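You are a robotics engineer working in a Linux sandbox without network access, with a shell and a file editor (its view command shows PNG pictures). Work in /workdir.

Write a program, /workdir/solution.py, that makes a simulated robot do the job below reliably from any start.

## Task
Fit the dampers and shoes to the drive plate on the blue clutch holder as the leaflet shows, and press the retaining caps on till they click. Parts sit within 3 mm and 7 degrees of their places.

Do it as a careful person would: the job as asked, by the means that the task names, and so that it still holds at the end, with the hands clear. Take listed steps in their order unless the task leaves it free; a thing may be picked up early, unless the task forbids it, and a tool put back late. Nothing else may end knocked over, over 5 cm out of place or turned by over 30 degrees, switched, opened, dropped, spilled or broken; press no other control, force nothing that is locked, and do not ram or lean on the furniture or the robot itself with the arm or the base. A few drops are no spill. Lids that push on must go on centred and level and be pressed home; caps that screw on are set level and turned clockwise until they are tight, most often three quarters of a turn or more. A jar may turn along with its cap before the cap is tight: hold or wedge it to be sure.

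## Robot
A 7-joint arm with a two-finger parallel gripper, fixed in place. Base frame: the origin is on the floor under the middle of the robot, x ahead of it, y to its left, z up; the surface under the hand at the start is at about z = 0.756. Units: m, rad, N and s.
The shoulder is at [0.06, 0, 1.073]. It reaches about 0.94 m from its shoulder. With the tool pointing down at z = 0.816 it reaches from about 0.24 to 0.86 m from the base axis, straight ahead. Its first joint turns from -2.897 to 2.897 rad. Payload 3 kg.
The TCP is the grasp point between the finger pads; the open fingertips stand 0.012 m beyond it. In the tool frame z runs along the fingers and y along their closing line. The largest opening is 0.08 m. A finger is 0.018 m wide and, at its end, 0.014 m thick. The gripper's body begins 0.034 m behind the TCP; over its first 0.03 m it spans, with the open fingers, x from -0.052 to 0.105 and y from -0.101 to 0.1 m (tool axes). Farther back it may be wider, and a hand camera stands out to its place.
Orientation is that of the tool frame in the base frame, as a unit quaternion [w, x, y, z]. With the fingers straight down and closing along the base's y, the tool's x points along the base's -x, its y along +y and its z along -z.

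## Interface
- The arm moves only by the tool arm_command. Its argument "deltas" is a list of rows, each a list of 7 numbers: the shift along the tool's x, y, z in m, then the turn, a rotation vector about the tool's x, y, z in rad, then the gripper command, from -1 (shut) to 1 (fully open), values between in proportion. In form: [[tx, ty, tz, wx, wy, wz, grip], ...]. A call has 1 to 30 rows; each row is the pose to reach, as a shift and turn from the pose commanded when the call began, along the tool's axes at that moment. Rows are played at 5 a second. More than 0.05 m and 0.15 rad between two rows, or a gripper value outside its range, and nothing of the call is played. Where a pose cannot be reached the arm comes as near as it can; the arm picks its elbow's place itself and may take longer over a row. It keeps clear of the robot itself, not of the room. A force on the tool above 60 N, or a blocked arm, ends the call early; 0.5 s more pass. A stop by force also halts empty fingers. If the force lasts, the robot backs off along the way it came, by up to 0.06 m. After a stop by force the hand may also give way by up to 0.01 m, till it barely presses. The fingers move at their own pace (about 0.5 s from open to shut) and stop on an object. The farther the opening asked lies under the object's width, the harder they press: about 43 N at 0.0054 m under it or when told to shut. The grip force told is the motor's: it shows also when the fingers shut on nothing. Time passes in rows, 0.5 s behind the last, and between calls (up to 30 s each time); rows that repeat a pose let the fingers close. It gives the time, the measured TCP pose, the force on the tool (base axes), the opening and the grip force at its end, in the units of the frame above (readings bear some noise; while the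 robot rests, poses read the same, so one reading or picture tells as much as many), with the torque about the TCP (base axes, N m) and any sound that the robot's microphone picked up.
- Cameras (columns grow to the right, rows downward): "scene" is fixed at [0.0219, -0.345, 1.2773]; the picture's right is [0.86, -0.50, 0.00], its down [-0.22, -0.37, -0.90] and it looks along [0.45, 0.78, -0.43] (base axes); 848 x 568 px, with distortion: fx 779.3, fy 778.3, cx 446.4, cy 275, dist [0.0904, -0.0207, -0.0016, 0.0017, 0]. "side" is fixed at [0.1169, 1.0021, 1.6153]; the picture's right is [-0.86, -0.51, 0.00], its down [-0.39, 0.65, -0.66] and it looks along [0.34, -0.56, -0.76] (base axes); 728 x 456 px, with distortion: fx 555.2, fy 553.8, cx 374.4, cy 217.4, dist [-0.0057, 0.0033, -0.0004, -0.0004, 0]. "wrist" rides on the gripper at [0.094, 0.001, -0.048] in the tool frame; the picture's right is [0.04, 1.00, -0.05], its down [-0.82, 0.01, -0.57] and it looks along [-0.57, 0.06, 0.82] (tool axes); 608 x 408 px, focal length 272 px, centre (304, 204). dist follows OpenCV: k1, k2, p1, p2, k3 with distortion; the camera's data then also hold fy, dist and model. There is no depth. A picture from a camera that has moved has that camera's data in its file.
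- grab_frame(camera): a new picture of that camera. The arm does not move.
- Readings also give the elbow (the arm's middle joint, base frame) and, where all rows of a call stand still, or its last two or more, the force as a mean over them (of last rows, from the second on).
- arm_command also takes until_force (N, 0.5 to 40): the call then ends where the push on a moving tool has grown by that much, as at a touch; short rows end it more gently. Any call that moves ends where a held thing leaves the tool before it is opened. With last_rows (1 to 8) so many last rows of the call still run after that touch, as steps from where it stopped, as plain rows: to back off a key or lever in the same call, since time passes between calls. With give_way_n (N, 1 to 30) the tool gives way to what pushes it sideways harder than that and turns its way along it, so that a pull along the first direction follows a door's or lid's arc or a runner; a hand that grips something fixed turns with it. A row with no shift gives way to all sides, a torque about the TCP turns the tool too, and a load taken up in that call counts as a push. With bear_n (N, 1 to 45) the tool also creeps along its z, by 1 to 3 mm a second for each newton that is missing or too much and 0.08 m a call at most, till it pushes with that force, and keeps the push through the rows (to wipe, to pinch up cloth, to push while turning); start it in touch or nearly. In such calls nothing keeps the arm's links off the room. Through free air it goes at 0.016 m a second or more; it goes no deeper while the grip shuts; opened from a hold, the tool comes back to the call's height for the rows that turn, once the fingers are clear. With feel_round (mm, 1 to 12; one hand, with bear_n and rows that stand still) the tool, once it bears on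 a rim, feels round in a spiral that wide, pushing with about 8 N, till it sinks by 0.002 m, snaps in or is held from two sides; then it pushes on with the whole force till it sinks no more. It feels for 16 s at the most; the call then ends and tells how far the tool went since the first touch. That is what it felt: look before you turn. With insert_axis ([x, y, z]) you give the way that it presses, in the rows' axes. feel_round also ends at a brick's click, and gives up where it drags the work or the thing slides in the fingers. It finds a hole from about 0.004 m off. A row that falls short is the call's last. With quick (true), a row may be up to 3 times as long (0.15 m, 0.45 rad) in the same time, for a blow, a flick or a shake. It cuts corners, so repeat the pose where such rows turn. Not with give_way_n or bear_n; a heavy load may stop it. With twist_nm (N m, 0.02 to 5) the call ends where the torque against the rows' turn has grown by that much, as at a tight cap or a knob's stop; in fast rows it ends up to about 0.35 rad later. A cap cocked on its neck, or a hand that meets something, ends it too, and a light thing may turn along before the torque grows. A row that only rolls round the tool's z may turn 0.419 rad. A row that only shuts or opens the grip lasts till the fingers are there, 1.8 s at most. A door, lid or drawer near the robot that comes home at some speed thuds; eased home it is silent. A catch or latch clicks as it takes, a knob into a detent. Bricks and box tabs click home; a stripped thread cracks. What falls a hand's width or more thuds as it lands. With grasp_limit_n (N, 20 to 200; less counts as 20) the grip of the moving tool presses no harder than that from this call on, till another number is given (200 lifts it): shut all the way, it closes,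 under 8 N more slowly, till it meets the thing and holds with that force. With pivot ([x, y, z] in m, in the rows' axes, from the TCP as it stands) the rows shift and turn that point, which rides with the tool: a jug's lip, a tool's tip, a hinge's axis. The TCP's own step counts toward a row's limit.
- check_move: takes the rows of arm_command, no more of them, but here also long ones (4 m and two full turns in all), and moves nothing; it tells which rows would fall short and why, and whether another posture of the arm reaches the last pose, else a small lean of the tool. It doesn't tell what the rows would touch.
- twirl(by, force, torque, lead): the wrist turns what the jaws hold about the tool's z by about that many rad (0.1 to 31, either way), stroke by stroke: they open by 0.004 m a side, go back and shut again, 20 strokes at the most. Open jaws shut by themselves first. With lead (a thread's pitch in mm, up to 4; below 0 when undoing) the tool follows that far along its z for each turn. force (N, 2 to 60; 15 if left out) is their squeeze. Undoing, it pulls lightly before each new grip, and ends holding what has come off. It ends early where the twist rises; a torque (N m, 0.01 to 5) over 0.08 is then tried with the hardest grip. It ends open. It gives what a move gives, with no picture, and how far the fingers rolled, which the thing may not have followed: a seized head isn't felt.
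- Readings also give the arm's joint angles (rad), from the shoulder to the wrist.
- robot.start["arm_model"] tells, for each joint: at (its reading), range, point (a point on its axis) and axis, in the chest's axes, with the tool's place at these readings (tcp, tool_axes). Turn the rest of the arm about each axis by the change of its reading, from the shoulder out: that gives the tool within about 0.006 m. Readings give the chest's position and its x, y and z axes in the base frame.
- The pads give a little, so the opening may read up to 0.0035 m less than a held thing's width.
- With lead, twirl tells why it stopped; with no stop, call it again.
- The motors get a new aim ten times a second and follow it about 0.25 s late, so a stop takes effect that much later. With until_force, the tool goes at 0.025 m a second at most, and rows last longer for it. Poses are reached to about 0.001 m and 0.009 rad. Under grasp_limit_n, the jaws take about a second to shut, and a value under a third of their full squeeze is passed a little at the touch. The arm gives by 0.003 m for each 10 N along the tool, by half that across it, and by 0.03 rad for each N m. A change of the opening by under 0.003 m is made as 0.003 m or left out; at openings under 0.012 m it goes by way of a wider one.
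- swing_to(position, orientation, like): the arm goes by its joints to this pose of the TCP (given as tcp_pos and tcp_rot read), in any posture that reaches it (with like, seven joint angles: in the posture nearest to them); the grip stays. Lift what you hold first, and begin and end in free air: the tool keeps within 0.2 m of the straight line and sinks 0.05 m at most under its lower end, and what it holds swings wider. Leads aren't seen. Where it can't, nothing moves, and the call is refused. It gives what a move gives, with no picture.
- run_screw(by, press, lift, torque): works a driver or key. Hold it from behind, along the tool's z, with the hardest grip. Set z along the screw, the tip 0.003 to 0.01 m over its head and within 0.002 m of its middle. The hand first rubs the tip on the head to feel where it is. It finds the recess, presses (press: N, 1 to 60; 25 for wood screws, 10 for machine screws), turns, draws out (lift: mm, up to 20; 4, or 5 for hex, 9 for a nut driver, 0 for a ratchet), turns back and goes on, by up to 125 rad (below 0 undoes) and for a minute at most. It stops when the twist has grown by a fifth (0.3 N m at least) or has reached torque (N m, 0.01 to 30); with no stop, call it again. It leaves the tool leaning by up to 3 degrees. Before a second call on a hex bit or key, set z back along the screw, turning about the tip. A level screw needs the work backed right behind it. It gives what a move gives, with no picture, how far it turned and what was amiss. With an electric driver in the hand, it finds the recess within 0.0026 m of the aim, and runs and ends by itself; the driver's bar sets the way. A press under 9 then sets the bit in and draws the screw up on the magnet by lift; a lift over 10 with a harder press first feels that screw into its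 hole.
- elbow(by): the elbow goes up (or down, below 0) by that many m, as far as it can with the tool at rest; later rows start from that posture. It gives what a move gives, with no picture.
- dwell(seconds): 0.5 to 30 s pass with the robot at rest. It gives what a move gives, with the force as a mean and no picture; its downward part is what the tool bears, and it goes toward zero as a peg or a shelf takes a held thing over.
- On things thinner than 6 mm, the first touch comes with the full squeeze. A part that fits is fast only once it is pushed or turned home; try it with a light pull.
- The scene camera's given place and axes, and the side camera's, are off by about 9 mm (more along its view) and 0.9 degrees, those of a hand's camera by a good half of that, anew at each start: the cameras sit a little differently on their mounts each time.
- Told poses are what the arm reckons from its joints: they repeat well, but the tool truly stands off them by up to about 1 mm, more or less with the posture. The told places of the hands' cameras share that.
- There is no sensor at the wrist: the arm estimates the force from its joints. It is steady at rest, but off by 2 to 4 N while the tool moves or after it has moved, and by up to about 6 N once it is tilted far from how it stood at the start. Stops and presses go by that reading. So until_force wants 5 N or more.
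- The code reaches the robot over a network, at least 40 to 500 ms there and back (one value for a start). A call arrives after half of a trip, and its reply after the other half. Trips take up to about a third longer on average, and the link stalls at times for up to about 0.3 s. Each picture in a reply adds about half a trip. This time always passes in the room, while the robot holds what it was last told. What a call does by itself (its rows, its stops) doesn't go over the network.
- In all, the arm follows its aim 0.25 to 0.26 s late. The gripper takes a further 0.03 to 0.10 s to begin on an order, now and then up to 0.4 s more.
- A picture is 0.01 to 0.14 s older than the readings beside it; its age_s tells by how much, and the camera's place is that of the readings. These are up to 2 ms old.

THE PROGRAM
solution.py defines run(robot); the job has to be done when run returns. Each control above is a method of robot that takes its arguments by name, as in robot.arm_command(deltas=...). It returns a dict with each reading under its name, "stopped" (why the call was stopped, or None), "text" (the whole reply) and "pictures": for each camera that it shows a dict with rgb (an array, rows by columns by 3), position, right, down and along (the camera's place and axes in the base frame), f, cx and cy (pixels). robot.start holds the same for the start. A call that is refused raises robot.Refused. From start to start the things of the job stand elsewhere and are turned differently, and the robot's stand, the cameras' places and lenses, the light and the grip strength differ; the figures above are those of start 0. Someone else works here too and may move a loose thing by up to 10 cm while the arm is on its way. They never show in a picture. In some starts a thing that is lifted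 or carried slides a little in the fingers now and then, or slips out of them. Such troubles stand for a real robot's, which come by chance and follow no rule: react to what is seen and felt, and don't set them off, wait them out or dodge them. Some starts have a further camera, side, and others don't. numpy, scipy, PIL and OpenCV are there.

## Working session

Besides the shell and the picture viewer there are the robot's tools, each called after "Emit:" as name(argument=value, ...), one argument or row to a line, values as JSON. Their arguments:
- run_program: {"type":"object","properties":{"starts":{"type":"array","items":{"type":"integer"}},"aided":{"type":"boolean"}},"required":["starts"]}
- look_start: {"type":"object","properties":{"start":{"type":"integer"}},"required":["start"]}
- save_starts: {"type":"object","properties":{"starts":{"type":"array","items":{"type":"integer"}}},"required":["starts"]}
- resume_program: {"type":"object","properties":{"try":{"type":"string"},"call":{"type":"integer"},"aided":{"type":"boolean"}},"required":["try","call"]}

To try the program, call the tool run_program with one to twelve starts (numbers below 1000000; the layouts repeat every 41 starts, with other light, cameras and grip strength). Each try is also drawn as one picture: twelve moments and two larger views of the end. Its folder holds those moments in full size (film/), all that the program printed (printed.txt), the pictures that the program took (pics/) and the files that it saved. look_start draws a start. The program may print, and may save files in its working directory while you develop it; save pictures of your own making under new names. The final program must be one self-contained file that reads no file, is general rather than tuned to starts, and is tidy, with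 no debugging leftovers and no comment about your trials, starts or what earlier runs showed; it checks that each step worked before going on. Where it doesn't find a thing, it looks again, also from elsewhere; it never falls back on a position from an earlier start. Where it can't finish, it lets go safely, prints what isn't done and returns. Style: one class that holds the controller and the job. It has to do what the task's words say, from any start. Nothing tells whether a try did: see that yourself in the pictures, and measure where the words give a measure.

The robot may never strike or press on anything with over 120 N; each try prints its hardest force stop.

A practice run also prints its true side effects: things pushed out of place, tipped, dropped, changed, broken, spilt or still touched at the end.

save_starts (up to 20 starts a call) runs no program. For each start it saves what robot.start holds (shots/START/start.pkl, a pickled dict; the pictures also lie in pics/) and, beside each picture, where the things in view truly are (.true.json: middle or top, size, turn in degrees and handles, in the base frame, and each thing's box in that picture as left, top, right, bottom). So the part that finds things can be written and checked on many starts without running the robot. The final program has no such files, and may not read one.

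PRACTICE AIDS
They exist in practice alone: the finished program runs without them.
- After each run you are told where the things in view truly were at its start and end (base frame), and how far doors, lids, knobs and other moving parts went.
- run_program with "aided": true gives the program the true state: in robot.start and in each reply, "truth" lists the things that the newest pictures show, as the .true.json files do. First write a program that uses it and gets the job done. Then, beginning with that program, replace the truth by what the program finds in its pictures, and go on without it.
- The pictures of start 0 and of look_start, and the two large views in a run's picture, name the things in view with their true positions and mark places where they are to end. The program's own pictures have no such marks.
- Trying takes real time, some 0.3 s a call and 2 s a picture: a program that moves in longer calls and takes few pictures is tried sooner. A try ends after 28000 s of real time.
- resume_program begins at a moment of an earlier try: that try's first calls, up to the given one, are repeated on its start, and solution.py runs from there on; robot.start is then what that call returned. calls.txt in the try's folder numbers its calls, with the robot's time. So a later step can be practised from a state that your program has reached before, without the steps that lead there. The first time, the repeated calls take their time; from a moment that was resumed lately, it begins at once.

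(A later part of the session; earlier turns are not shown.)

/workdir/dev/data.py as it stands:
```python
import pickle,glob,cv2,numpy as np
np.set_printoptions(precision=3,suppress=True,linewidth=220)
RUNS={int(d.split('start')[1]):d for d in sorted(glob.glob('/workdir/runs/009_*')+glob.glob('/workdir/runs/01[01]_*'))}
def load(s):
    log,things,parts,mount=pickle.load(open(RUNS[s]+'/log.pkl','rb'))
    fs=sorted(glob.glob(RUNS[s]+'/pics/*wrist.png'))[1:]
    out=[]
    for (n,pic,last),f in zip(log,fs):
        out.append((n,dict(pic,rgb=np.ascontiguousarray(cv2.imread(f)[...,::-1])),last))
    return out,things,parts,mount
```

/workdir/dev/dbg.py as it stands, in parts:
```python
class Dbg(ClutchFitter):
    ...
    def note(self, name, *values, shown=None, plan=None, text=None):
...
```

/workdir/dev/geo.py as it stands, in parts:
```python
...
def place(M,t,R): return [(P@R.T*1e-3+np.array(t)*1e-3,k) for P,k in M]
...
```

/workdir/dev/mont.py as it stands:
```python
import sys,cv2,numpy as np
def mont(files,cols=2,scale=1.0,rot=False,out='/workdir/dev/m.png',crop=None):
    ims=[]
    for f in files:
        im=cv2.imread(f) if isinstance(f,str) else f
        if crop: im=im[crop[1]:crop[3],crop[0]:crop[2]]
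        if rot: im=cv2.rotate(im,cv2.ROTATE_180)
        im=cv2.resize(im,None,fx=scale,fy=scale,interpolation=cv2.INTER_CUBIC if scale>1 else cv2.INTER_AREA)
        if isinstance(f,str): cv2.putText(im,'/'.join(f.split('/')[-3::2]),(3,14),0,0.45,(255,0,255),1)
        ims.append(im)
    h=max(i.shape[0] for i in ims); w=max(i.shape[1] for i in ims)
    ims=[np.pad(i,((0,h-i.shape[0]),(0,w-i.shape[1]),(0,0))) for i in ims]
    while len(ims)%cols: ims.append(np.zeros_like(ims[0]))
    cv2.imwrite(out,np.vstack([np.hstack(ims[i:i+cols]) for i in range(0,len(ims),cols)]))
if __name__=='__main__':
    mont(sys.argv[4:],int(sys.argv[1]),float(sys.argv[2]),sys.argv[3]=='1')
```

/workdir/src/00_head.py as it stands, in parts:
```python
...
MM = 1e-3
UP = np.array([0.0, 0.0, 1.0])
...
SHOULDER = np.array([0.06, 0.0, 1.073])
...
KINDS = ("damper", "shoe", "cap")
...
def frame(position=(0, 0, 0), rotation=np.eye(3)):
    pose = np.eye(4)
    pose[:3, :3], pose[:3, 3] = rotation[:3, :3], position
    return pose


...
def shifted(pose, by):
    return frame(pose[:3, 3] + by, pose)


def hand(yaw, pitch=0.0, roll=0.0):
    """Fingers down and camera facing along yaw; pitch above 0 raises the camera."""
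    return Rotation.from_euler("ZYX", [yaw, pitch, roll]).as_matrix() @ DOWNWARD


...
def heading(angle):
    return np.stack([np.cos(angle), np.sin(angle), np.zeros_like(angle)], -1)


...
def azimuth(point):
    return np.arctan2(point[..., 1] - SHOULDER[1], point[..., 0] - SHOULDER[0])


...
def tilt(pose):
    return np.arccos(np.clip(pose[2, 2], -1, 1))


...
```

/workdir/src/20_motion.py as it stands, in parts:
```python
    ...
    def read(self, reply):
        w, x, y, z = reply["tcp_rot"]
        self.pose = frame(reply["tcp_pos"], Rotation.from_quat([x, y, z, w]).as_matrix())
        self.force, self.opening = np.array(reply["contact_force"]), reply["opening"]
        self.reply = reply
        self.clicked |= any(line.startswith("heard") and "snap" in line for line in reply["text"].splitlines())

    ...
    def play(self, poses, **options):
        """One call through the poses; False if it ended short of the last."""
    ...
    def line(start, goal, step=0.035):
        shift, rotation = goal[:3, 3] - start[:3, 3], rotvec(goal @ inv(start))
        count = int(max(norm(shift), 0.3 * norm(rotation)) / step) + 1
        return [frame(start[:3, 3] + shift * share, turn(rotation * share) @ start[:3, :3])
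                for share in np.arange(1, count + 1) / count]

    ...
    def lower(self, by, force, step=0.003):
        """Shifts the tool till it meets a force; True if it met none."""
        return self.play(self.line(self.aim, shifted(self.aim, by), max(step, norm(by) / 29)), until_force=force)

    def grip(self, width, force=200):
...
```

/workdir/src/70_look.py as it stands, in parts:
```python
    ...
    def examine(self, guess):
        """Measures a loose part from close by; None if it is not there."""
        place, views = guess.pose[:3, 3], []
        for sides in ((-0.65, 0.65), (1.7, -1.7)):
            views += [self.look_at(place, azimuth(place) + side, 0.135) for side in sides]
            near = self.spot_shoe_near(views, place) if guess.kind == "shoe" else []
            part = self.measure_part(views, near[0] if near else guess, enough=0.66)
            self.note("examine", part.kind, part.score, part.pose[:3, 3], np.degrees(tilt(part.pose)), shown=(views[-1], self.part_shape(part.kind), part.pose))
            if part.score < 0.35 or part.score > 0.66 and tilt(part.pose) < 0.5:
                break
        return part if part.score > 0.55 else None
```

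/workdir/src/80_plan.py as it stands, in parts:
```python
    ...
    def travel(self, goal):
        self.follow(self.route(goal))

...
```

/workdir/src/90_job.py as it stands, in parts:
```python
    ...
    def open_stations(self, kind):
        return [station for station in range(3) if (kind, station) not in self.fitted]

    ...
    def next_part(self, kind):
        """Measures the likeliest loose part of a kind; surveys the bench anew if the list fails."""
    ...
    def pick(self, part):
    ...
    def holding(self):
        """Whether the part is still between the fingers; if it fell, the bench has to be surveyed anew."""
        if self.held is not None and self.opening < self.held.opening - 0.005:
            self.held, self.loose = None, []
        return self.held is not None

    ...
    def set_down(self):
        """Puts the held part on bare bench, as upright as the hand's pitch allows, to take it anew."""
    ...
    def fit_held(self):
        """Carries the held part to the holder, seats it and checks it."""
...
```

```bash
cd /workdir && cat src/80_plan.py src/90_job.py; cat dev/mk.sh dev/dbg.py dev/x2.py
```

```text
    # ------------------------------------------------------------------ room and reach
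    # Obstacles are points (x, y, z, the room to leave round them).

    @staticmethod
    def with_room(points, room):
        return np.c_[points, np.full(len(points), room)]

    @staticmethod
    def surface(shape):
        return np.vstack([arc(radius, z, np.array([x, y, 0]), count=13)[:-1]
                          for x, y, bottom, top, radius in shape.solids for z in (bottom, top)])

    def obstacles(self, room=0.0, without=None):
        groups = [self.scenery]
        parts = [(part.kind, part.pose) for part in self.loose if part is not without]
        parts += [(kind, self.holder @ self.seat(kind, station)) for kind, station in self.fitted]
        groups += [self.with_room(apply(pose, self.surface(self.part_shape(kind))), 0.002) for kind, pose in parts]
        if self.holder is not None:
            rings = [(PLATE.radius + 2, z) for z in (8, 22, PLATE.top - 2)]
            points = np.vstack([lathe(rings) * self.scale * MM, self.surface(self.holder_shape())])
            groups.append(self.with_room(apply(self.holder, points), 0.0025))
        return np.vstack(groups) + [0, 0, 0, room]

    @staticmethod
    def wrist(pose):
        """About where the wrist is when the elbow is up."""
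        behind = pose[:3, 3] - 0.207 * pose[:3, 2]
        forearm = heading(azimuth(behind)) - 0.3 * UP
        across = forearm - pose[:3, 2] * (forearm @ pose[:3, 2])
        return behind - 0.088 * across / norm(across)

    def within_reach(self, pose):
        return norm(self.wrist(pose) - SHOULDER) < WRIST_REACH and WRIST_TURN[0] < self.station_of_arm(pose)[3] < WRIST_TURN[1]

    def hand_boxes(self, pose, width):
        """The hand, with the way its fingers close, as boxes (least corner, greatest corner) in the tool frame."""
        half, (x, y, z) = width / 2 / MM, self.mount[:3, 3] / MM
        wrist = apply(inv(pose), self.wrist(pose)) / MM
        return np.array([[(-9, -half - 14.5, -6), (9, half + 14.5, 12)],
                         [(-10, -half - 22, -14), (10, half + 22, -6)],
                         [(-11, -half - 28, -34), (11, half + 28, -14)],
                         [(-24, -102, -47), (24, 102, -34)],
                         [(-52, -104, -130), (36, 104, -47)],
                         [(30, y - 25, -115), (x + 15, y + 25, z + 1)],
                         [(-55, -55, -290), (55, 55, -130)],
                         [wrist - 55, wrist + 55]]) * MM

    def crowding(self, pose, width, obstacles):
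        """0 with twice the room asked for, 1 with just that room, 4 and more in touch."""
        boxes = self.hand_boxes(pose, width)
        local = apply(inv(pose), obstacles[:, :3])
        near = ((local > boxes[:, 0].min(0) - 0.04) & (local < boxes[:, 1].max(0) + 2 * obstacles[:, 3:])).all(1)
        local = local[near, None]
        gaps = np.maximum(boxes[:, 0] - local, local - boxes[:, 1]).max(2) / obstacles[near, 3:]
        above = (boxes * pose[2, :3]).min(1).sum(1) + pose[2, 3] - self.bench
        gaps = np.minimum(gaps.min(0, initial=2), np.r_[2, above[1:] / 0.0015])
        return ((2 - gaps) ** 2).sum()

    def choose(self, options, obstacles, limit=14):
        """The option with the least cost and crowding that the arm can get to."""
        rated = []
        for option in sorted(options, key=lambda option: option.cost):
            if len(rated) >= 12 and option.cost > rated[11][0]:
                break
            if self.within_reach(option.pose):
                rated.append((option.cost + self.crowding(option.pose, option.width, obstacles), option))
                rated.sort(key=lambda entry: entry[0])
        for total, option in rated[:25]:
            if total < limit and self.can_travel(option.pose):
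                option.total = total
                return option
        raise RuntimeError("there is no room or reach for the hand")

    @staticmethod
    def station_of_arm(pose):
        """Bearing, distance and height from the shoulder, and the hand's angles from that bearing."""
        place, (yaw, pitch, roll), middle = pose[:3, 3], hand_angles(pose), np.mean(WRIST_TURN)
        return np.array([azimuth(place), apart(place), place[2], wrap(yaw - azimuth(place) - middle) + middle, pitch, roll])

    def routes(self, goal):
        """Ways round the shoulder to a pose: direct first, then ever higher and drawn in."""
        start, end = self.station_of_arm(self.aim), self.station_of_arm(goal)
        for height, inward in ((0, 0), (0.115, 0), (0.115, 0.06), (0.16, 0.12), (0.3, 0.12)):
            vias = [np.r_[key[0], max(key[1] - inward, min(key[1], 0.36)), max(key[2], self.bench + height), key[3:]]
                    for key in (start, end)]
            way = [self.aim]
            for a, b in zip([start, *vias], [*vias, end]):
                count = int(np.ceil(max(norm((b - a)[:3] * [a[1], 1, 1]) / 0.03, abs(b - a)[[0, 3, 4, 5]].sum() / 0.11)))
                for bearing, distance, z, yaw, pitch, roll in np.linspace(a, b, count + 1)[1:]:
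                    place = [*(SHOULDER + distance * heading(bearing))[:2], z]
                    pose = frame(place, hand(bearing + yaw, pitch, roll))
                    excess = max(0, norm(self.wrist(pose) - SHOULDER) - WRIST_REACH)
                    way += self.line(way[-1], shifted(pose, -excess * heading(bearing)), 0.04)
            yield way[1:] + self.line(way[-1], goal)

    def route(self, goal):
        obstacles, rated = self.obstacles(room=0.003), []
        if self.held is not None:
            obstacles = np.vstack([obstacles, obstacles + [0, 0, 0.012, 0]])
        for way in self.routes(goal):
            crowding = [self.crowding(pose, self.width, obstacles) for pose in [self.aim, *way]]
            excess = max(crowding) - max(crowding[0], crowding[-1])
            places = np.array([pose[:3, 3] for pose in way])
            midway = np.minimum(apart(places, self.aim[:3, 3]), apart(places, goal[:3, 3])) > 0.04
            if (places[midway, 2] > self.bench + 0.11).all():
                if excess < 0.2:
                    return way
                rated.append((excess, way))
        return min(rated, key=lambda entry: entry[0])[1]

    def can_travel(self, goal):
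        way = self.route(goal)
        text = self.robot.check_move(deltas=self.rows(way[::-(len(way) // 28 + 1)][::-1]))["text"]
        self.note("check", text=text)
        return "fall short" not in text

    def travel(self, goal):
        self.follow(self.route(goal))

    # ------------------------------------------------------------------ grasps

    def small_grasps(self, part):
        """Grasps across a damper or cap; one that is not upright is taken so that pitching the hand stands it up."""
        axis, centre = part.pose[:3, 2], part.pose[:3, 3]
        foot = apply(part.pose, self.part_shape(part.kind).edges[0][0])[:, 2].min()
        level = abs(axis[2]) > 0.95
        yaws = np.radians(np.arange(0, 360, 7.5)) if level else np.arctan2(axis[1], axis[0]) + np.array([0, np.pi])
        for yaw, degrees in itertools.product(yaws, (0, -15, -23, -29, 15, 30, 42, 50)):
            pitch = np.radians(degrees)
            rotation = hand(yaw, pitch)
            left = abs(self.righting_pitch(part.kind, rotation.T @ axis)[1])
            if degrees:
                rise = centre[2] - foot - 0.0015
                x = max(0.009 - rise / 2 / abs(np.sin(pitch)), 0)
                holds = [(-np.sign(pitch) * x, FINGERTIP - (rise - (0.009 - x) * abs(np.sin(pitch))) / np.cos(pitch))]
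            else:
                holds = [(x, FINGERTIP + 0.0025 - centre[2] + foot) for x in (0, -0.0055, 0.0055)]
            for (x, z), gap in itertools.product(holds, (0.009, 0.005)):
                ready = level and left < 0.1 and x == 0 and degrees == 0
                cost = 3 * (not ready) + 8 * max(left - 1.55 * (left > 1.5), 0.15) - 1.2 + 0.3 * (gap < 0.009)
                yield Record(pose=frame(centre - rotation @ [x, 0, z], rotation), ready=ready, away=UP, gap=gap,
                             width=2 * RADIUS[part.kind] * self.scale * MM + gap,
                             cost=cost + 0.15 * abs(wrap(yaw - azimuth(centre))) + 0.3 * abs(pitch))

    @staticmethod
    def righting_pitch(kind, axis):
        """The hand's pitch that best stands up an axis held in it, and the lean that is left."""
        needed = wrap(np.arctan2(axis[0], -axis[2]) - 0.18, np.pi if kind == "damper" else 2 * np.pi) + 0.18
        pitch = np.clip(needed, -0.5, 0.87)
        return pitch, needed - pitch

    def shoe_grasps(self, part):
        """Shallow grasps across a shoe's arc, which let the inner finger pass the hub."""
        size = self.scale * MM
        inner, outer = np.sqrt((SHOE.inner * size) ** 2 - 0.009 ** 2), SHOE.lining * size
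        top = HEIGHT["shoe"] / 2 * size * UP - polar(*SHOE.middle) * size
        seats = [self.holder @ self.seat("shoe", station) for station in self.open_stations("shoe")]
        pitches = np.radians([0, 10, -10, 20, -20, 30, -30, 40, 48])
        for angle, flipped, pitch, roll in itertools.product((42, 26, 34, 50, 60, 70), (0, 1), pitches, (0, 0.12, -0.12)):
            rotation = hand(np.radians(angle + 90 + 180 * flipped), pitch, roll)
            tips = top + polar((inner + outer) / 2, angle) - 0.0065 * UP
            hold = frame(tips - FINGERTIP * rotation[:, 2], rotation)
            ready = -0.2 < pitch < 0.4 and any(self.within_reach(seat @ hold) for seat in seats)
            cost = ((angle - 42) / 30) ** 2 + 0.7 * flipped + 2 * abs(pitch) + 10 * abs(roll) + 2 * (not ready)
            yield Record(pose=part.pose @ hold, ready=ready, away=part.pose[:3, 2], gap=0.012,
                         width=outer - inner + 0.012, cost=cost)

    # ------------------------------------------------------------------ handling parts

    def open_stations(self, kind):
        return [station for station in range(3) if (kind, station) not in self.fitted]

    def strike_off(self, part):
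        self.loose = [other for other in self.loose if other is not part]

    def next_part(self, kind):
        """Measures the likeliest loose part of a kind; surveys the bench anew if the list fails."""
        for surveyed in (False, True):
            if surveyed:
                self.list_parts(self.survey(self.holder[:3, 3]))
            likeliest = sorted((part for part in self.loose if part.kind == kind), key=BY_SCORE, reverse=True)
            for part in sorted(likeliest[:len(self.open_stations(kind)) + 2 * surveyed], key=attrgetter("tries")):
                part.tries += 1
                seen = self.examine(part)
                if seen is not None:
                    part.pose = seen.pose
                    return part
                self.strike_off(part)
        raise RuntimeError(f"no loose {kind} is to be seen")

    def pick(self, part):
        shape, obstacles = self.part_shape(part.kind), self.obstacles(without=part)
        foot = apply(part.pose, self.surface(shape))[:, 2].min()
        options = self.shoe_grasps(part) if part.kind == "shoe" else self.small_grasps(part)
        grasp = self.choose(options, obstacles[obstacles[:, 2] > foot + 0.004], limit=10 * part.tries)
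        self.note("grasp", grasp.cost, grasp.total, np.degrees(self.station_of_arm(grasp.pose)[3:]), grasp.ready)
        self.width = grasp.width
        self.travel(shifted(grasp.pose, 0.03 * grasp.away))
        view = self.snap()
        seen = self.fit([view], shape, part.pose, [0.002, 0.002, 0, 0, 0, 0, 0])
        self.note("hover", seen.score, (seen.pose[:3, 3] - part.pose[:3, 3]) / MM, shown=(view, shape, seen.pose))
        if seen.score < 0.4:
            raise RuntimeError(f"the {part.kind} is no longer where it was")
        goal = (seen.pose @ inv(part.pose) @ grasp.pose)[:3, 3]
        for short in (0.005, 0):
            if not self.lower(goal + short * grasp.away - self.pose[:3, 3], 7):
                self.note("touch", (self.pose[:3, 3] - goal) / MM, self.force)
                if (self.pose[:3, 3] - goal) @ grasp.away > 0.003:
                    self.remember_block()
                    raise RuntimeError(f"something is in the way to the {part.kind}")
                self.move(shifted(self.aim, 0.001 * UP))
                break
        self.grip(0, 20 if part.kind == "damper" else 200)
        self.note("grip", self.opening / MM, (grasp.width - grasp.gap) / MM, (self.pose[:3, 3] - goal) / MM)
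        if abs(self.opening - (grasp.width - grasp.gap)) > 0.0045:
            self.grip(grasp.width)
            raise RuntimeError(f"the fingers missed the {part.kind}")
        self.strike_off(part)
        self.held = Record(kind=part.kind, grip=inv(self.pose) @ seen.pose, ready=grasp.ready, opening=self.opening)
        self.move(shifted(self.aim, 0.012 * grasp.away), 0.004, 0)
        self.move(shifted(self.aim, 0.025 * UP), 0.012)

    def remember_block(self):
        tips = box([0], (-self.width / 2 - 0.007, self.width / 2 + 0.007), [FINGERTIP])
        self.scenery = np.vstack([self.scenery, self.with_room(apply(self.pose, tips), 0.003)])

    def holding(self):
        """Whether the part is still between the fingers; if it fell, the bench has to be surveyed anew."""
        if self.held is not None and self.opening < self.held.opening - 0.005:
            self.held, self.loose = None, []
        return self.held is not None

    def measure_held(self, view):
        """Finds how the part sits between the fingers; one that sits badly is no longer ready to be fitted."""
        if not self.holding():
            raise RuntimeError("the part slipped out of the fingers")
        held, axes = self.held, view.tool[:3, :3]
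        shape = self.part_shape(held.kind)
        if held.kind == "shoe":
            starts = [self.slide([view], shape, view.tool @ frame(rotation=turn([0, pitch, 0])) @ held.grip, (4, 1, 4), axes)
                      for pitch in (-0.2, -0.1, 0, 0.1, 0.2)] + [view.tool @ held.grip]
            spread = [0.002, 0.002, 0.002, 0.05, 0.05, 0.05, 0]
        else:
            starts = [self.slide([view], shape, view.tool @ frame(held.grip[2, 3] * UP, DOWNWARD), (0, 0, 6), axes)]
            spread = [0, 0.0005, 0.002, 0, 0, 0, 0]
        result = max((self.fit([view], shape, start, spread, axes=axes) for start in starts), key=BY_SCORE)
        self.note("held", result.score, (inv(view.tool) @ result.pose)[:3, 3] / MM, np.degrees(rotvec(inv(view.tool) @ result.pose @ inv(held.grip))) * (held.kind == "shoe"), self.opening / MM, shown=(view, shape, result.pose))
        if result.score > 0.4:
            held.grip = inv(view.tool) @ result.pose
        else:
            held.ready = False

    def release(self, by):
        """Opens the fingers a little, draws them up, and shuts them to feel that the part has stayed behind."""
        self.grip(self.opening + by)
        self.move(shifted(self.aim, 0.016 * UP), 0.004, 0)
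        self.move(shifted(self.aim, 0.024 * UP), 0.012)
< truncated lines 259-274 >
...pot - rotation @ held.grip[:3, 3]
            place[2] = self.bench - (lowest @ rotation[2]).min() + 0.001
            cost = 2 * apart(spot, self.pose[:3, 3]) + 20 * max(abs(apart(spot) - 0.57) - 0.13, 0) + 0.2 * abs(side)
            if apart(spot, self.holder[:3, 3]) > 0.14:
                options.append(Record(pose=frame(place, rotation), cost=cost + 20 * eased, width=self.opening + 0.03))
        chosen = self.choose(options, self.obstacles(room=0.003))
        self.note("set down", chosen.cost, chosen.total, chosen.pose[:3, 3], np.degrees(self.station_of_arm(chosen.pose)[3:]))
        self.travel(shifted(chosen.pose, 0.035 * UP))
        if not self.lower(-0.035 * UP, 6):
            self.note("touch", (self.pose[:3, 3] - chosen.pose[:3, 3]) / MM, self.force)
            self.move(shifted(self.aim, 0.001 * UP))
        pose = self.pose @ held.grip
        pose[2, 3] = self.bench + 0.007
        self.release(0.007)
        self.loose.append(Record(kind=held.kind, pose=pose, score=1, tries=0))

    def plan_fitting(self):
        """The open station and the tool's pose at which the held part is seated there."""
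        held, options = self.held, []
        solids = self.holder_shape(self.fitted).solids
        for station in self.open_stations(held.kind):
            seat = self.seat(held.kind, station)
            others = solids[apart(solids[:, :3], seat[:3, 3]) > 0.012]
            for spin in [0] if held.kind == "shoe" else np.radians(np.arange(0, 360, 15)):
                local = seat @ frame(rotation=turn(spin * UP)) @ inv(held.grip)
                hidden = self.hidden(arc(0.005, 0, seat[:3, 3]), apply(local, self.mount[:3, 3]), others).mean()
                pose = self.holder @ local
                options.append(Record(pose=shifted(pose, 0.03 * UP * (held.kind == "shoe")), station=station,
                                      seat=local @ held.grip, width=self.opening + 0.008,
                                      cost=0.3 * abs(self.station_of_arm(pose)[3]) + hidden * (held.kind != "shoe")))
        obstacles = self.obstacles()
        return self.choose(options, obstacles[obstacles[:, 2] > (self.holder @ seat)[2, 3] + 0.007])

    def sight(self, plan):
        """The tool's pose that seats the held part, from one picture of the part and its pin."""
        kind, view = self.held.kind, self.snap()
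        self.measure_held(view)
        view = self.past_held(view)
        if not self.track_holder(view):
            self.rise()
            self.find_holder(self.holder[:3, 3])
            raise RuntimeError("the holder was not where it had been")
        if not self.held.ready:
            raise RuntimeError(f"the {kind} sits badly between the fingers")
        pin = self.fit([view], self.pin_shape(kind, plan.station), self.holder, [0.00015, 0.00015, 0, 0, 0, 0, 0], FINE[3:])
        self.note("pin", pin.score, view.tool[:3, :3].T @ (pin.pose[:3, 3] - self.holder[:3, 3]) / MM, shown=(view, self.pin_shape(kind, plan.station), pin.pose))
        return pin.pose @ plan.seat @ inv(self.held.grip)

    def slide_on(self, goal, ledge):
        """Lines the part up just above a ledge and lowers it gently; returns how far above the goal it stops."""
        self.move(frame(self.aim[:3, 3], goal))
        for height in (0.004, 0.0025, 0.0015):
            self.move(shifted(self.aim, goal[:3, 3] + (ledge + height) * UP - self.pose[:3, 3]))
        self.note("aligned", (self.pose[:3, 3] - goal[:3, 3] - ledge * UP) / MM)
        for _ in range(4):
            before = self.pose[2, 3]
            free = self.lower((goal[2, 3] - self.pose[2, 3]) * UP, 7, 0.002)
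            self.note("lowered", free, (self.pose[:3, 3] - goal[:3, 3]) / MM, ledge / MM, self.force)
            if free or before - self.pose[2, 3] < 0.0005:
                break
        if not self.holding():
            raise RuntimeError("the part slipped out of the fingers")
        return self.pose[2, 3] - goal[2, 3]

    def thread(self, plan):
        """Brings the held part down over its pin, and a shoe also over its damper, feeling about if it catches."""
        kind, size = self.held.kind, self.scale * MM
        pin = ((PEG if kind == "damper" else PIVOT).top + HEIGHT[kind] / 2) * size - plan.seat[2, 3]
        shifts = [0 * UP, 0 * UP, *polar(0.0009, np.arange(0, 720, 144)), *polar(0.0018, np.arange(0, 1080, 135))]
        stages = [(pin, 0.012, [frame(shift) for shift in shifts])]
        if kind == "shoe":
            swings = [frame(rotation=turn(UP * angle)) for angle in (0, 0.015, -0.015, 0.03, -0.03)]
            stages.append((HEIGHT["damper"] * size, 0.004, swings))
        self.travel(shifted(self.holder @ plan.seat @ inv(self.held.grip), 0.045 * UP))
        goal, left = self.sight(plan), np.inf
        for ledge, hover, nudges in stages:
            while left > ledge - 0.004:
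                if not nudges:
                    self.held.ready = False
                    raise RuntimeError(f"the {kind} does not go onto its pin")
                self.move(shifted(goal, (ledge + hover) * UP), 0.006)
                goal = self.sight(plan)
                pivot = self.holder @ self.seat("cap", plan.station)
                left = self.slide_on(pivot @ nudges.pop(0) @ inv(pivot) @ goal, ledge)

    def fit_held(self):
        """Carries the held part to the holder, seats it and checks it."""
        kind = self.held.kind
        self.measure_held(self.snap())
        plan = self.plan_fitting()
        self.thread(plan)
        if kind == "cap":
            self.press(48, until_click=True)
        self.release(0.003 if kind == "shoe" else 0.008)
        self.fitted.append((kind, plan.station))
        self.make_sure(kind, plan.station)

    def press(self, force, until_click=False):
        """Bears down in steps, yielding to side forces, and eases off again."""
        start, idle = self.aim, self.force
        for _ in range(int(force / 3) + 4):
            if until_click and self.clicked or self.force[2] > force:
                break
            side = (self.force - idle) * [1, 1, 0]
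            if not self.play([shifted(self.aim, 0.0001 * side - 0.0016 * UP)] * 2):
                break
        self.note("pressed", self.clicked, self.force, (self.pose[:3, 3] - start[:3, 3]) / MM, (self.aim[:3, 3] - start[:3, 3]) / MM)
        self.move(frame([*start[:2, 3], self.pose[2, 3]], start), 0.004)

    def height_over_seat(self, kind, station):
        """How far a part on its pin stands above its seat; None if it is not on the pin."""
        shape, seat = self.part_shape(kind), self.seat(kind, station)
        for side in (None, 0, 1.0, -1.0):
            place = apply(self.holder, seat[:3, 3] * [0.5, 0.5, 1])
            view = self.snap() if side is None else self.look_at(place, azimuth(place) + side, 0.135, 0.65)
            if not self.track_holder(view):
                self.find_holder(self.holder[:3, 3])
                continue
            start = self.slide([view], shape, shifted(self.holder @ seat, 0.008 * UP), (0, 0, 9))
            result = self.fit([view], shape, start, [0.0001, 0.0001, 0.002, 0, 0, 0.01, 0])
            bare = 0.5 if kind == "shoe" else self.agreement([view], self.pin_shape(kind, station), self.holder)[0]
            self.note("seated", kind, result.score, bare, (result.pose[:3, 3] - (self.holder @ seat)[:3, 3]) / MM, shown=(view, shape, result.pose))
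            if result.score > max(0.3, bare):
                return result.pose[2, 3] - (self.holder @ seat)[2, 3]
        return None

    def make_sure(self, kind, station):
        """Checks that a part is home, and pushes it down with the fingertips if it is not."""
        for _ in range(3):
            height = self.height_over_seat(kind, station)
            if height is None:
                self.fitted.remove((kind, station))
                raise RuntimeError(f"the {kind} did not stay on its pin")
            if self.clicked if kind == "cap" else height < 0.002:
                return
            self.tamp(kind, station, height)

    def tamp(self, kind, station, height):
        pin = self.seat("cap" if kind == "shoe" else kind, station)[:3, 3]
        top = self.seat(kind, station)[2, 3] + HEIGHT[kind] / 2 * self.scale * MM
        place = apply(self.holder, [*pin[:2], top + FINGERTIP])
        width = 0.012 if kind == "shoe" else 0
        options = [Record(pose=frame(place, hand(azimuth(place) + side)), cost=abs(side) / 3, width=width)
                   for side in np.arange(-1.5, 1.6, 0.25)]
        obstacles = self.obstacles()
        obstacles = obstacles[(apart(obstacles[:, :3], place) > 0.009) & (obstacles[:, 2] > place[2] - FINGERTIP + 0.001)]
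        pose = self.choose(options, obstacles).pose
        self.grip(width)
        self.travel(shifted(pose, (height + 0.025) * UP))
        self.lower(-(height + 0.025) * UP, 6)
        self.press(50 if kind == "cap" else 15, until_click=kind == "cap")
        self.move(shifted(self.aim, 0.035 * UP), 0.01)

    def rise(self):
        self.move(shifted(self.aim, max(0.0, self.bench + 0.115 - self.aim[2, 3]) * UP), 0.01)

    def run(self):
        self.take_stock()
        for kind in KINDS:
            for _ in range(12):
                if not self.open_stations(kind):
                    break
                try:
                    self.clicked = False
                    if not self.holding():
                        self.pick(self.next_part(kind))
                    if self.held.ready:
                        self.fit_held()
                    else:
                        self.set_down()
                except (RuntimeError, self.robot.Refused) as setback:
                    print(f"Trying again: {setback}.")
                    self.note("SETBACK", setback)
                    self.rise()
            if self.open_stations(kind):
                break
        self.rise()
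        print("fitted", len(self.fitted))
#!/bin/bash
cd /workdir; cat src/*.py "$@" > solution.py; python -m py_compile solution.py


class Dbg(ClutchFitter):
    lines = []; tiles = []; checks = set()

    states = []; truth = []

    def snap(self):
        r = self.robot.grab_frame(camera="wrist"); self.truth = r.get('truth', [])
        import copy
        self.states.append(copy.deepcopy({k: getattr(self, k) for k in 'mount fix bench scale holder fitted loose held opening width aim pose'.split()}) | dict(truth=self.truth, time=self.reply['time_s']))
        return self.make_view(r["pictures"]["wrist"])

    def note(self, name, *values, shown=None, plan=None, text=None):
        np.set_printoptions(precision=3, suppress=True, linewidth=200)
        if text is not None:
            self.lines.append('   chk ' + text.replace('\n', ' ')[:200]) if text[:25] not in self.checks or 'short' in text else None
            self.checks.add(text[:25]); return
        f = lambda v: '%.2f' % v if isinstance(v, float) else str(np.round(v, 3 if abs(v).max() < 1 and v[-1] > .7 else 1)) if isinstance(v, np.ndarray) else str(v)
        self.lines.append('%d %s ' % (self.reply['time_s'], name) + ' '.join(map(f, values)))
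        if name in ('held', 'examine') and self.truth:
            v, _, pose = shown; t = min([t for t in self.truth if 'centre' in t], key=lambda t: norm(t['centre'] - pose[:3, 3]))
            e = t['centre'] - apply(pose, [-.0026, -.0025, 0] if 'shoe' in t['name'] else [0, 0, 0])
            self.lines[-1] += ' T%s %s' % (np.round((v.tool[:3, :3].T @ e if name == 'held' else e) / MM, 1), t.get('tilt'))
        if shown: self.lines[-1] += ' #%d' % (len(self.states) - 1)
        open('notes.txt', 'w').write('\n'.join(self.lines) + '\n')
        u8 = lambda rgb: np.ascontiguousarray((255 * (np.nan_to_num(rgb).clip(0, 255) / 255) ** .7).astype(np.uint8)[..., ::-1])
        if shown:
            v, shape, pose = shown; size = 150
            al = self.project(v, apply(pose, np.vstack([e for e, _ in shape.edges]))); lo, hi = al.min(0) - 12, al.max(0) + 12
            k = size / max(hi - lo); mid = (lo + hi) / 2; M = np.array([[-k, 0, size / 2 + k * mid[0]], [0, -k, size / 2 + k * mid[1]]])
            im = cv2.warpAffine(u8(v.rgb), M, (size, size), flags=cv2.INTER_CUBIC); P, n = self.visible_edges(v, shape, pose)
            if len(P):
                for p in (self.project(v, apply(pose, P)) @ M[:, :2].T + M[:, 2])[::1 if k > 2 else 3]: cv2.circle(im, tuple(np.round(p).astype(int).tolist()), 0, (0, 0, 255), -1)
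            cv2.putText(im, self.lines[-1][:20], (2, 12), 0, .42, (255, 0, 255)); self.tiles.append(im)
        if plan: self.plan = plan

    def dump(self):
        import pickle; pickle.dump((self.states, self.scenery, self.free_spots), open('states.pkl', 'wb'))
        t = self.tiles + [np.zeros((150, 150, 3), np.uint8)] * (-len(self.tiles) % 12)
        if t: cv2.imwrite('tiles.png', np.vstack([np.hstack(t[i:i + 12]) for i in range(0, len(t), 12)]))
        if hasattr(self, 'plan'):
            img, grid, bench = self.plan; im = np.nan_to_num(np.exp(img) - 10).clip(0, 255).astype(np.uint8)[..., ::-1].copy(); im[~bench] //= 2
            px = lambda p: tuple(np.round((p[:2] - grid[0, 0, :2]) / CELL).astype(int).tolist())
            for p in self.scenery: cv2.circle(im, px(p), 1 if p[3] > .01 else 0, (0, 0, 255) if p[3] > .01 else (255, 0, 0) if p[3] < .002 else (0, 255, 255))
            for p in self.free_spots: cv2.circle(im, px(p), 2, (0, 160, 0))
            cv2.imwrite('plan.png', im[::-1])


def run(robot):
    c = Dbg(robot)
    try:
        c.run()
    finally:
        c.dump()


class X(Dbg):
    def run(self):
        self.take_stock()
        T = {tuple(t['centre']): t for s in self.states for t in s['truth'] if t['name'] in ('rubber damper', 'retaining cap', 'clutch shoe')}
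        odd = [t for t in T.values() if (t['tilt'] > 30 and not (t['name'] == 'rubber damper' and t['tilt'] > 170)) or apart(np.array(t['centre'])) > 0.83]
        for t in odd[-1:] if len(odd) < 2 else [o for o in odd if 'shoe' not in o['name']][-1:]:
            kind = t['name'].split()[1]
            self.note('TARGET', t)
            for p in self.loose:
                if apart(p.pose[:3, 3], np.array(t['centre'])) < 0.012: p.score = 0.99
            self.open_stations = lambda kind: [0]
            for _ in range(7):
                try:
                    if not self.holding():
                        self.pick(self.next_part(kind))
                    self.snap(); self.note('inhand', [(np.round(apply(inv(self.pose), u['centre']) / MM), u['tilt']) for u in self.truth if 'tilt' in u and norm(u['centre'] - self.pose[:3, 3]) < 0.04], self.held.grip[:3, 3] / MM, self.opening / MM)
                    if self.held.ready:
                        self.note('READY'); return
                    self.set_down()
                except (RuntimeError, self.robot.Refused) as setback:
                    self.note("SETBACK", setback)
                    self.rise()


Dbg = X
```

```bash
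cd /workdir && sed -n 82,120p src/90_job.py; cat dev/h.py; ls runs | tail -20
```

```text
        if result.score > 0.4:
            held.grip = inv(view.tool) @ result.pose
        else:
            held.ready = False

    def release(self, by):
        """Opens the fingers a little, draws them up, and shuts them to feel that the part has stayed behind."""
        self.grip(self.opening + by)
        self.move(shifted(self.aim, 0.016 * UP), 0.004, 0)
        self.move(shifted(self.aim, 0.024 * UP), 0.012)
        self.grip(0, 20)
        self.note("released", self.opening / MM)
        if self.opening > 0.005:
            self.held.ready = False
            raise RuntimeError(f"the {self.held.kind} clung to a finger")
        self.held = None

    def set_down(self):
        """Puts the held part on bare bench, as upright as the hand's pitch allows, to take it anew."""
        held, options = self.held, []
        points = apply(held.grip, self.surface(self.part_shape(held.kind)))
        lowest = np.vstack([points, box((-0.009, 0.009), [0], [FINGERTIP])])
        best = self.righting_pitch(held.kind, held.grip[:3, 2])[0]
        for spot, side, eased in itertools.product(self.free_spots, np.arange(-1.8, 3.5, 0.45), (0, 0.1)):
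            rotation = hand(azimuth(spot) + side, best - np.clip(best, -eased, eased))
            place = spot - rotation @ held.grip[:3, 3]
            place[2] = self.bench - (lowest @ rotation[2]).min() + 0.001
            cost = 2 * apart(spot, self.pose[:3, 3]) + 20 * max(abs(apart(spot) - 0.57) - 0.13, 0) + 0.2 * abs(side)
            if apart(spot, self.holder[:3, 3]) > 0.14:
                options.append(Record(pose=frame(place, rotation), cost=cost + 20 * eased, width=self.opening + 0.03))
        chosen = self.choose(options, self.obstacles(room=0.003))
        self.note("set down", chosen.cost, chosen.total, chosen.pose[:3, 3], np.degrees(self.station_of_arm(chosen.pose)[3:]))
        self.travel(shifted(chosen.pose, 0.035 * UP))
        if not self.lower(-0.035 * UP, 6):
            self.note("touch", (self.pose[:3, 3] - chosen.pose[:3, 3]) / MM, self.force)
            self.move(shifted(self.aim, 0.001 * UP))
        pose = self.pose @ held.grip
        pose[2, 3] = self.bench + 0.007
        self.release(0.007)
import sys,glob,time,types; sys.path.insert(0,'/workdir/dev')
from data import *
from mont import mont
code=''.join(open(f).read() for f in sorted(glob.glob('/workdir/src/*.py')))
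open('/workdir/dev/sol.py','w').write(code)
import sol; from sol import *
def make(s,cal=True):
    L,things,parts,mount=load(s)
    c=object.__new__(ClutchFitter); c.mount=mount; c.fix=np.eye(4); c.calibrated=False; c.opening=0.08; c.bench=0.756; c.scale=1.0
    V={}
    for n,p,l in L: V.setdefault(n,[]).append(c.make_view(p))
    if cal:
        f=f'/workdir/dev/cache/{s}.pkl'
        try: c.fix,c.bench,c.cloud=pickle.load(open(f,'rb'))
        except FileNotFoundError:
            c.cloud=c.calibrate(V['find']+V['survey']+V['cal']); pickle.dump((c.fix,c.bench,c.cloud),open(f,'wb'))
        c.calibrated=True; V={}
        for n,p,l in L: V.setdefault(n,[]).append(c.make_view(p))
    return c,V,things,parts
def u8(rgb,g=1.0): return np.ascontiguousarray((255*(np.nan_to_num(rgb).clip(0,255)/255)**g).astype(np.uint8)[...,::-1])
def draw(c,v,shape,pose,k=4,pad=12,size=None):
    P,n=c.visible_edges(v,shape,pose); al=c.project(v,apply(pose,np.vstack([e for e,_ in shape.edges])))
    lo=(al.min(0)-pad); hi=(al.max(0)+pad); mid=(lo+hi)/2
    if size: k=size/max(hi-lo)
    else: size=int(max(hi-lo)*k)
    M=np.array([[k,0,size/2-k*mid[0]],[0,k,size/2-k*mid[1]]])
    im=cv2.warpAffine(u8(v.rgb,0.7),M,(size,size),flags=cv2.INTER_CUBIC)
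    if len(P):
      for p in c.project(v,apply(pose,P))@M[:,:2].T+M[:,2]: cv2.circle(im,tuple(np.round(p*16).astype(int).tolist()),10,(0,0,255),-1,cv2.LINE_AA,4)
    return np.ascontiguousarray(im[::-1,::-1])
def label(im,t): cv2.putText(im,t,(3,13),0,0.45,(255,0,255),1); return im
NAME={'rubber damper':'damper','retaining cap':'cap','clutch shoe':'shoe'}
011_start39
011_start40
012_start0
013_start0
014_start0
014_start4
015_start0
015_start4
016_start4
017_start4
018_start19
018_start20
018_start21
018_start22
018_start28
018_start29
018_start32
018_start35
018_start40
018_start9
```

```bash
cd /workdir && cat > dev/q1.py <<'E'
import pickle, numpy as np, sys
from types import SimpleNamespace
for run,name in (('018_start40','damper'),('018_start20','cap')):
    S,_,_=pickle.load(open(f'runs/{run}/states.pkl','rb'))
    print(run)
    last=None
    for i,s in enumerate(S):
        row=[(tuple(t['centre']),t['tilt']) for t in s['truth'] if name in t['name'] and 'tilt' in t and 20<t['tilt']<160]
        if row!=last and row: print(i,round(s['time']),row, np.round(s['pose'][:3,3],3))
        if row: last=row
E
python dev/q1.py; cat runs/018_start40/notes.txt | cut -c1-170; cat runs/018_start40/printed.txt | tail; cat runs/018_start20/notes.txt | cut -c1-170
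```

```text
018_start40
0 7 [((0.558, 0.172, 0.761), 90)] [0.488 0.14  1.056]
19 89 [((0.499, 0.126, 0.761), 90)] [0.576 0.169 0.82 ]
20 93 [((0.394, 0.078, 0.003), 44)] [0.566 0.19  0.821]
018_start20
0 4 [((0.326, 0.321, 0.759), 90)] [0.36  0.334 1.056]
19 85 [((0.274, 0.33, 0.759), 90)] [0.341 0.326 0.831]
   chk every row is in reach
62 holder 0.75 0.96
62 map 
62 list shoe 0.72 0.68 [0.457 0.682 0.771] 1.06
62 list shoe 0.71 0.80 [0.491 0.595 0.77 ] 0.41
62 list shoe 0.66 0.76 [0.448 0.514 0.771] 0.29
62 list cap 0.4686432 0.64 [0.637 0.286 0.77 ] 0.00
62 list cap 0.46622097 0.63 [0.528 0.158 0.76 ] 0.00
62 list cap 0.46214294 0.60 [0.632 0.317 0.769] 0.00
62 list damper 1.1513658 0.72 [0.558 0.173 0.761] 69.27
62 list damper 1.056418 0.10 [0.973 0.002 0.777] 0.00
62 list damper 1.0275178 0.69 [0.566 0.213 0.769] 0.00
62 list damper 1.0257759 0.13 [ 0.965 -0.     0.779] 0.00
62 list damper 0.9602423 0.74 [0.565 0.342 0.761] 0.00
62 list damper 0.58711624 0.07 [0.623 0.637 0.761] 0.00
62 list damper 0.5664315 0.15 [0.611 0.323 0.767] 0.00
62 TARGET {'name': 'rubber damper', 'centre': [0.558, 0.172, 0.761], 'size': [0.012, 0.012, 0.012], 'yaw': 12.0, 'tilt': 90, 'foot_top_z': [0.752, 0.769]}
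93 examine damper 0.08 [0.563 0.165 0.761] 0.00 T[-35.4  -7.9  -1.5] 0 #20
122 list shoe 0.75 0.74 [0.457 0.682 0.771] 0.89
122 list shoe 0.71 0.80 [0.491 0.595 0.771] 0.41
122 list shoe 0.68 0.76 [0.448 0.514 0.771] 0.29
122 list cap 0.47202232 0.66 [0.528 0.157 0.76 ] 0.00
122 list cap 0.46852994 0.62 [0.632 0.317 0.77 ] 0.00
122 list cap 0.46316323 0.62 [0.637 0.285 0.77 ] 0.00
122 list damper 1.0109243 0.70 [0.566 0.213 0.77 ] 0.00
122 list damper 0.9912369 0.74 [0.565 0.342 0.76 ] 0.00
122 list damper 0.8695588 0.09 [ 0.955 -0.013  0.778] 0.00
122 list damper 0.59409475 0.11 [0.626 0.625 0.765] 0.00
122 list damper 0.54517794 0.10 [0.609 0.323 0.768] 0.00
122 list damper 0.5262804 0.38 [0.664 0.386 0.757] 96.50
122 list damper 0.5137315 0.50 [0.527 0.748 0.754] 85.66
145 examine damper 0.89 [0.565 0.341 0.761] 0.00 T[ 0.2 -0.4  0. ] 0 #32
145 grasp 0.15 0.15 [55.9  0.   0. ] True
147 hover 0.83 [ 0.1 -0.1 -0. ] #33
153 grip 9.20 12.26 [ 0.3 -0.6 -0.2]
156 inhand [(array([-0.,  0.,  8.]), 0)] [-0.6  0.3  8. ] 9.20
156 READY 
   chk every row is in reach
60 holder 0.74 0.99
60 map 
60 list shoe 0.71 0.78 [0.061 0.546 0.77 ] 0.58
60 list shoe 0.71 0.74 [0.164 0.517 0.77 ] 1.08
60 list shoe 0.67 0.79 [0.15  0.715 0.77 ] 0.80
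60 list cap 0.72904944 0.58 [0.326 0.321 0.761] 0.00
60 list cap 0.5705264 0.63 [0.393 0.406 0.769] 0.00
60 list cap 0.5534018 0.60 [0.335 0.384 0.769] 0.00
60 list damper 1.0827079 0.75 [0.423 0.37  0.768] 0.00
60 list damper 1.0792608 0.82 [0.486 0.427 0.759] 0.00
60 list damper 1.0376582 0.72 [0.355 0.355 0.769] 0.00
60 list damper 0.88817286 0.19 [0.786 0.516 0.767] 0.00
60 list damper 0.7461891 0.08 [0.328 0.76  0.767] 0.00
60 list damper 0.72809553 0.07 [0.181 0.215 0.762] 0.00
60 list damper 0.6221733 0.16 [0.338 0.741 0.757] 0.00
60 list damper 0.61990833 0.17 [0.346 0.727 0.76 ] 0.00
60 TARGET {'name': 'retaining cap', 'centre': [0.326, 0.321, 0.759], 'size': [0.015, 0.015, 0.011], 'yaw': -42.0, 'tilt': 90, 'foot_top_z': [0.75, 0.768]}
89 examine cap 0.07 [0.32  0.33  0.755] 0.00 T[35.6 26.3 12.6] 0 #20
117 list shoe 0.73 0.72 [0.164 0.517 0.77 ] 1.18
117 list shoe 0.72 0.78 [0.06  0.545 0.77 ] 1.12
117 list shoe 0.65 0.80 [0.15  0.715 0.77 ] 0.55
117 list cap 0.7654351 0.64 [0.273 0.329 0.762] 0.00
117 list cap 0.56540376 0.63 [0.335 0.385 0.768] 0.00
117 list cap 0.56274116 0.64 [0.393 0.406 0.768] 0.00
117 list damper 1.0720253 0.75 [0.355 0.355 0.769] 0.00
117 list damper 1.0653381 0.72 [0.423 0.369 0.769] 0.00
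117 list damper 1.0438223 0.20 [0.786 0.506 0.766] 0.00
117 list damper 1.0241866 0.82 [0.486 0.427 0.759] 0.00
117 list damper 0.8534994 0.07 [0.179 0.207 0.752] 0.00
117 list damper 0.73515487 0.11 [0.343 0.717 0.761] 0.00
117 list damper 0.69695807 0.11 [0.333 0.773 0.772] 0.00
117 list damper 0.6770344 0.13 [0.061 0.23  0.757] 0.00
134 examine cap 0.82 [0.393 0.407 0.767] 0.00 T[ 0.2  0.1 -0.4] 0 #32
134 grasp 0.02 0.02 [9.3 0.  0. ] True
137 hover 0.81 [ 0.1  0.1 -0. ] #33
142 grip 13.40 14.85 [0.2 0.4 0.3]
145 inhand [(array([-0., -0.,  9.]), 0)] [ 0.4 -0.   9.3] 13.40
145 READY 
```

```bash
cd /workdir && nproc && free -g | head -2 && python - <<'E'
import re
def sub(f,a,b):
    s=open(f).read(); assert s.count(a)==1,(f,a,s.count(a)); open(f,'w').write(s.replace(a,b))
sub('src/80_plan.py','''        level = abs(axis[2]) > 0.95
''','''        level, unavoidable = abs(axis[2]) > 0.95, max(tilt(part.pose) - 1.55, 0) * (part.kind == "cap")
''')
sub('src/80_plan.py','8 * max(left - 1.55 * (left > 1.5), 0.15) - 1.2 + 0.3','8 * max(left - unavoidable - 0.15, 0) + 0.3')
sub('src/70_look.py','return part if part.score > 0.55 else None','return part if part.score > 0.5 else None')
sub('src/20_motion.py','''        """Shifts the tool till it meets a force; True if it met none."""
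        return self.play(self.line(self.aim, shifted(self.aim, by), max(step, norm(by) / 29)), until_force=force)
''','''        """Shifts the tool gently; False if something holds it up twice at the same place."""
        goal = self.pose[:3, 3] + by
        for _ in range(5):
            before = self.pose[:3, 3]
            way = self.line(self.aim, shifted(self.aim, goal - before), max(step, norm(goal - before) / 29))
            if self.play(way, until_force=force):
                return True
            self.note("felt", (self.pose[:3, 3] - goal) / MM, self.force)
            if norm(self.pose[:3, 3] - before) < 0.001 or norm(self.force) > 2 * force:
                break
        return False
''')
sub('src/90_job.py','''        for _ in range(4):
            before = self.pose[2, 3]
            free = self.lower((goal[2, 3] - self.pose[2, 3]) * UP, 7, 0.002)
            self.note("lowered", free, (self.pose[:3, 3] - goal[:3, 3]) / MM, ledge / MM, self.force)
            if free or before - self.pose[2, 3] < 0.0005:
                break
''','''        self.lower((goal[2, 3] - self.pose[2, 3]) * UP, 7, 0.002)
        self.note("lowered", (self.pose[:3, 3] - goal[:3, 3]) / MM, ledge / MM, self.force)
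''')
sub('src/90_job.py','''        if abs(self.opening - (grasp.width - grasp.gap)) > 0.0045:''','''        if not -0.0055 < self.opening - (grasp.width - grasp.gap) < 0.0035:''')
s=open('src/90_job.py').read()
s=s[:s.index('    def run(self):')]+'''    def fit_next(self, kind):
        """Fits one part, or moves it to where it can be taken better."""
        self.clicked = False
        if not self.holding():
            self.pick(self.next_part(kind))
        if self.held.ready:
            self.fit_held()
        else:
            self.set_down()

    def attempt(self, step, *arguments):
        """Runs a step; False, with the hand raised, after a setback."""
        try:
            step(*arguments)
            return True
        except (RuntimeError, self.robot.Refused) as setback:
            print(f"Setback: {setback}.")
            self.note("SETBACK", setback)
            if step != self.rise:
                self.attempt(self.rise)
            return False

    def withdraw(self):
        """Puts down what is still held and takes the hand well clear of the work."""
        for _ in range(3):
            if self.holding():
                self.attempt(self.set_down)
        self.attempt(self.rise)
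        bearing = azimuth(self.aim[:3, 3])
        self.travel(frame([*(SHOULDER + 0.4 * heading(bearing))[:2], self.bench + 0.3], hand(bearing)))

    def run(self):
        if any(self.attempt(self.take_stock) for _ in range(3)):
            for kind in KINDS:
                for _ in range(16):
                    if self.open_stations(kind):
                        self.attempt(self.fit_next, kind)
                if self.open_stations(kind):
                    break
        self.attempt(self.withdraw)
        missing = [f"{len(self.open_stations(kind))} {kind}(s)" for kind in KINDS if self.open_stations(kind)]
        print(f"Not done: {', '.join(missing)} not fitted." if missing else "All dampers, shoes and caps are fitted.")
'''
open('src/90_job.py','w').write(s)
E
dev/mk.sh dev/dbg.py && echo ok
```

```text
2
               total        used        free      shared  buff/cache   available
Mem:               3           0           3           0           0           3
ok
```

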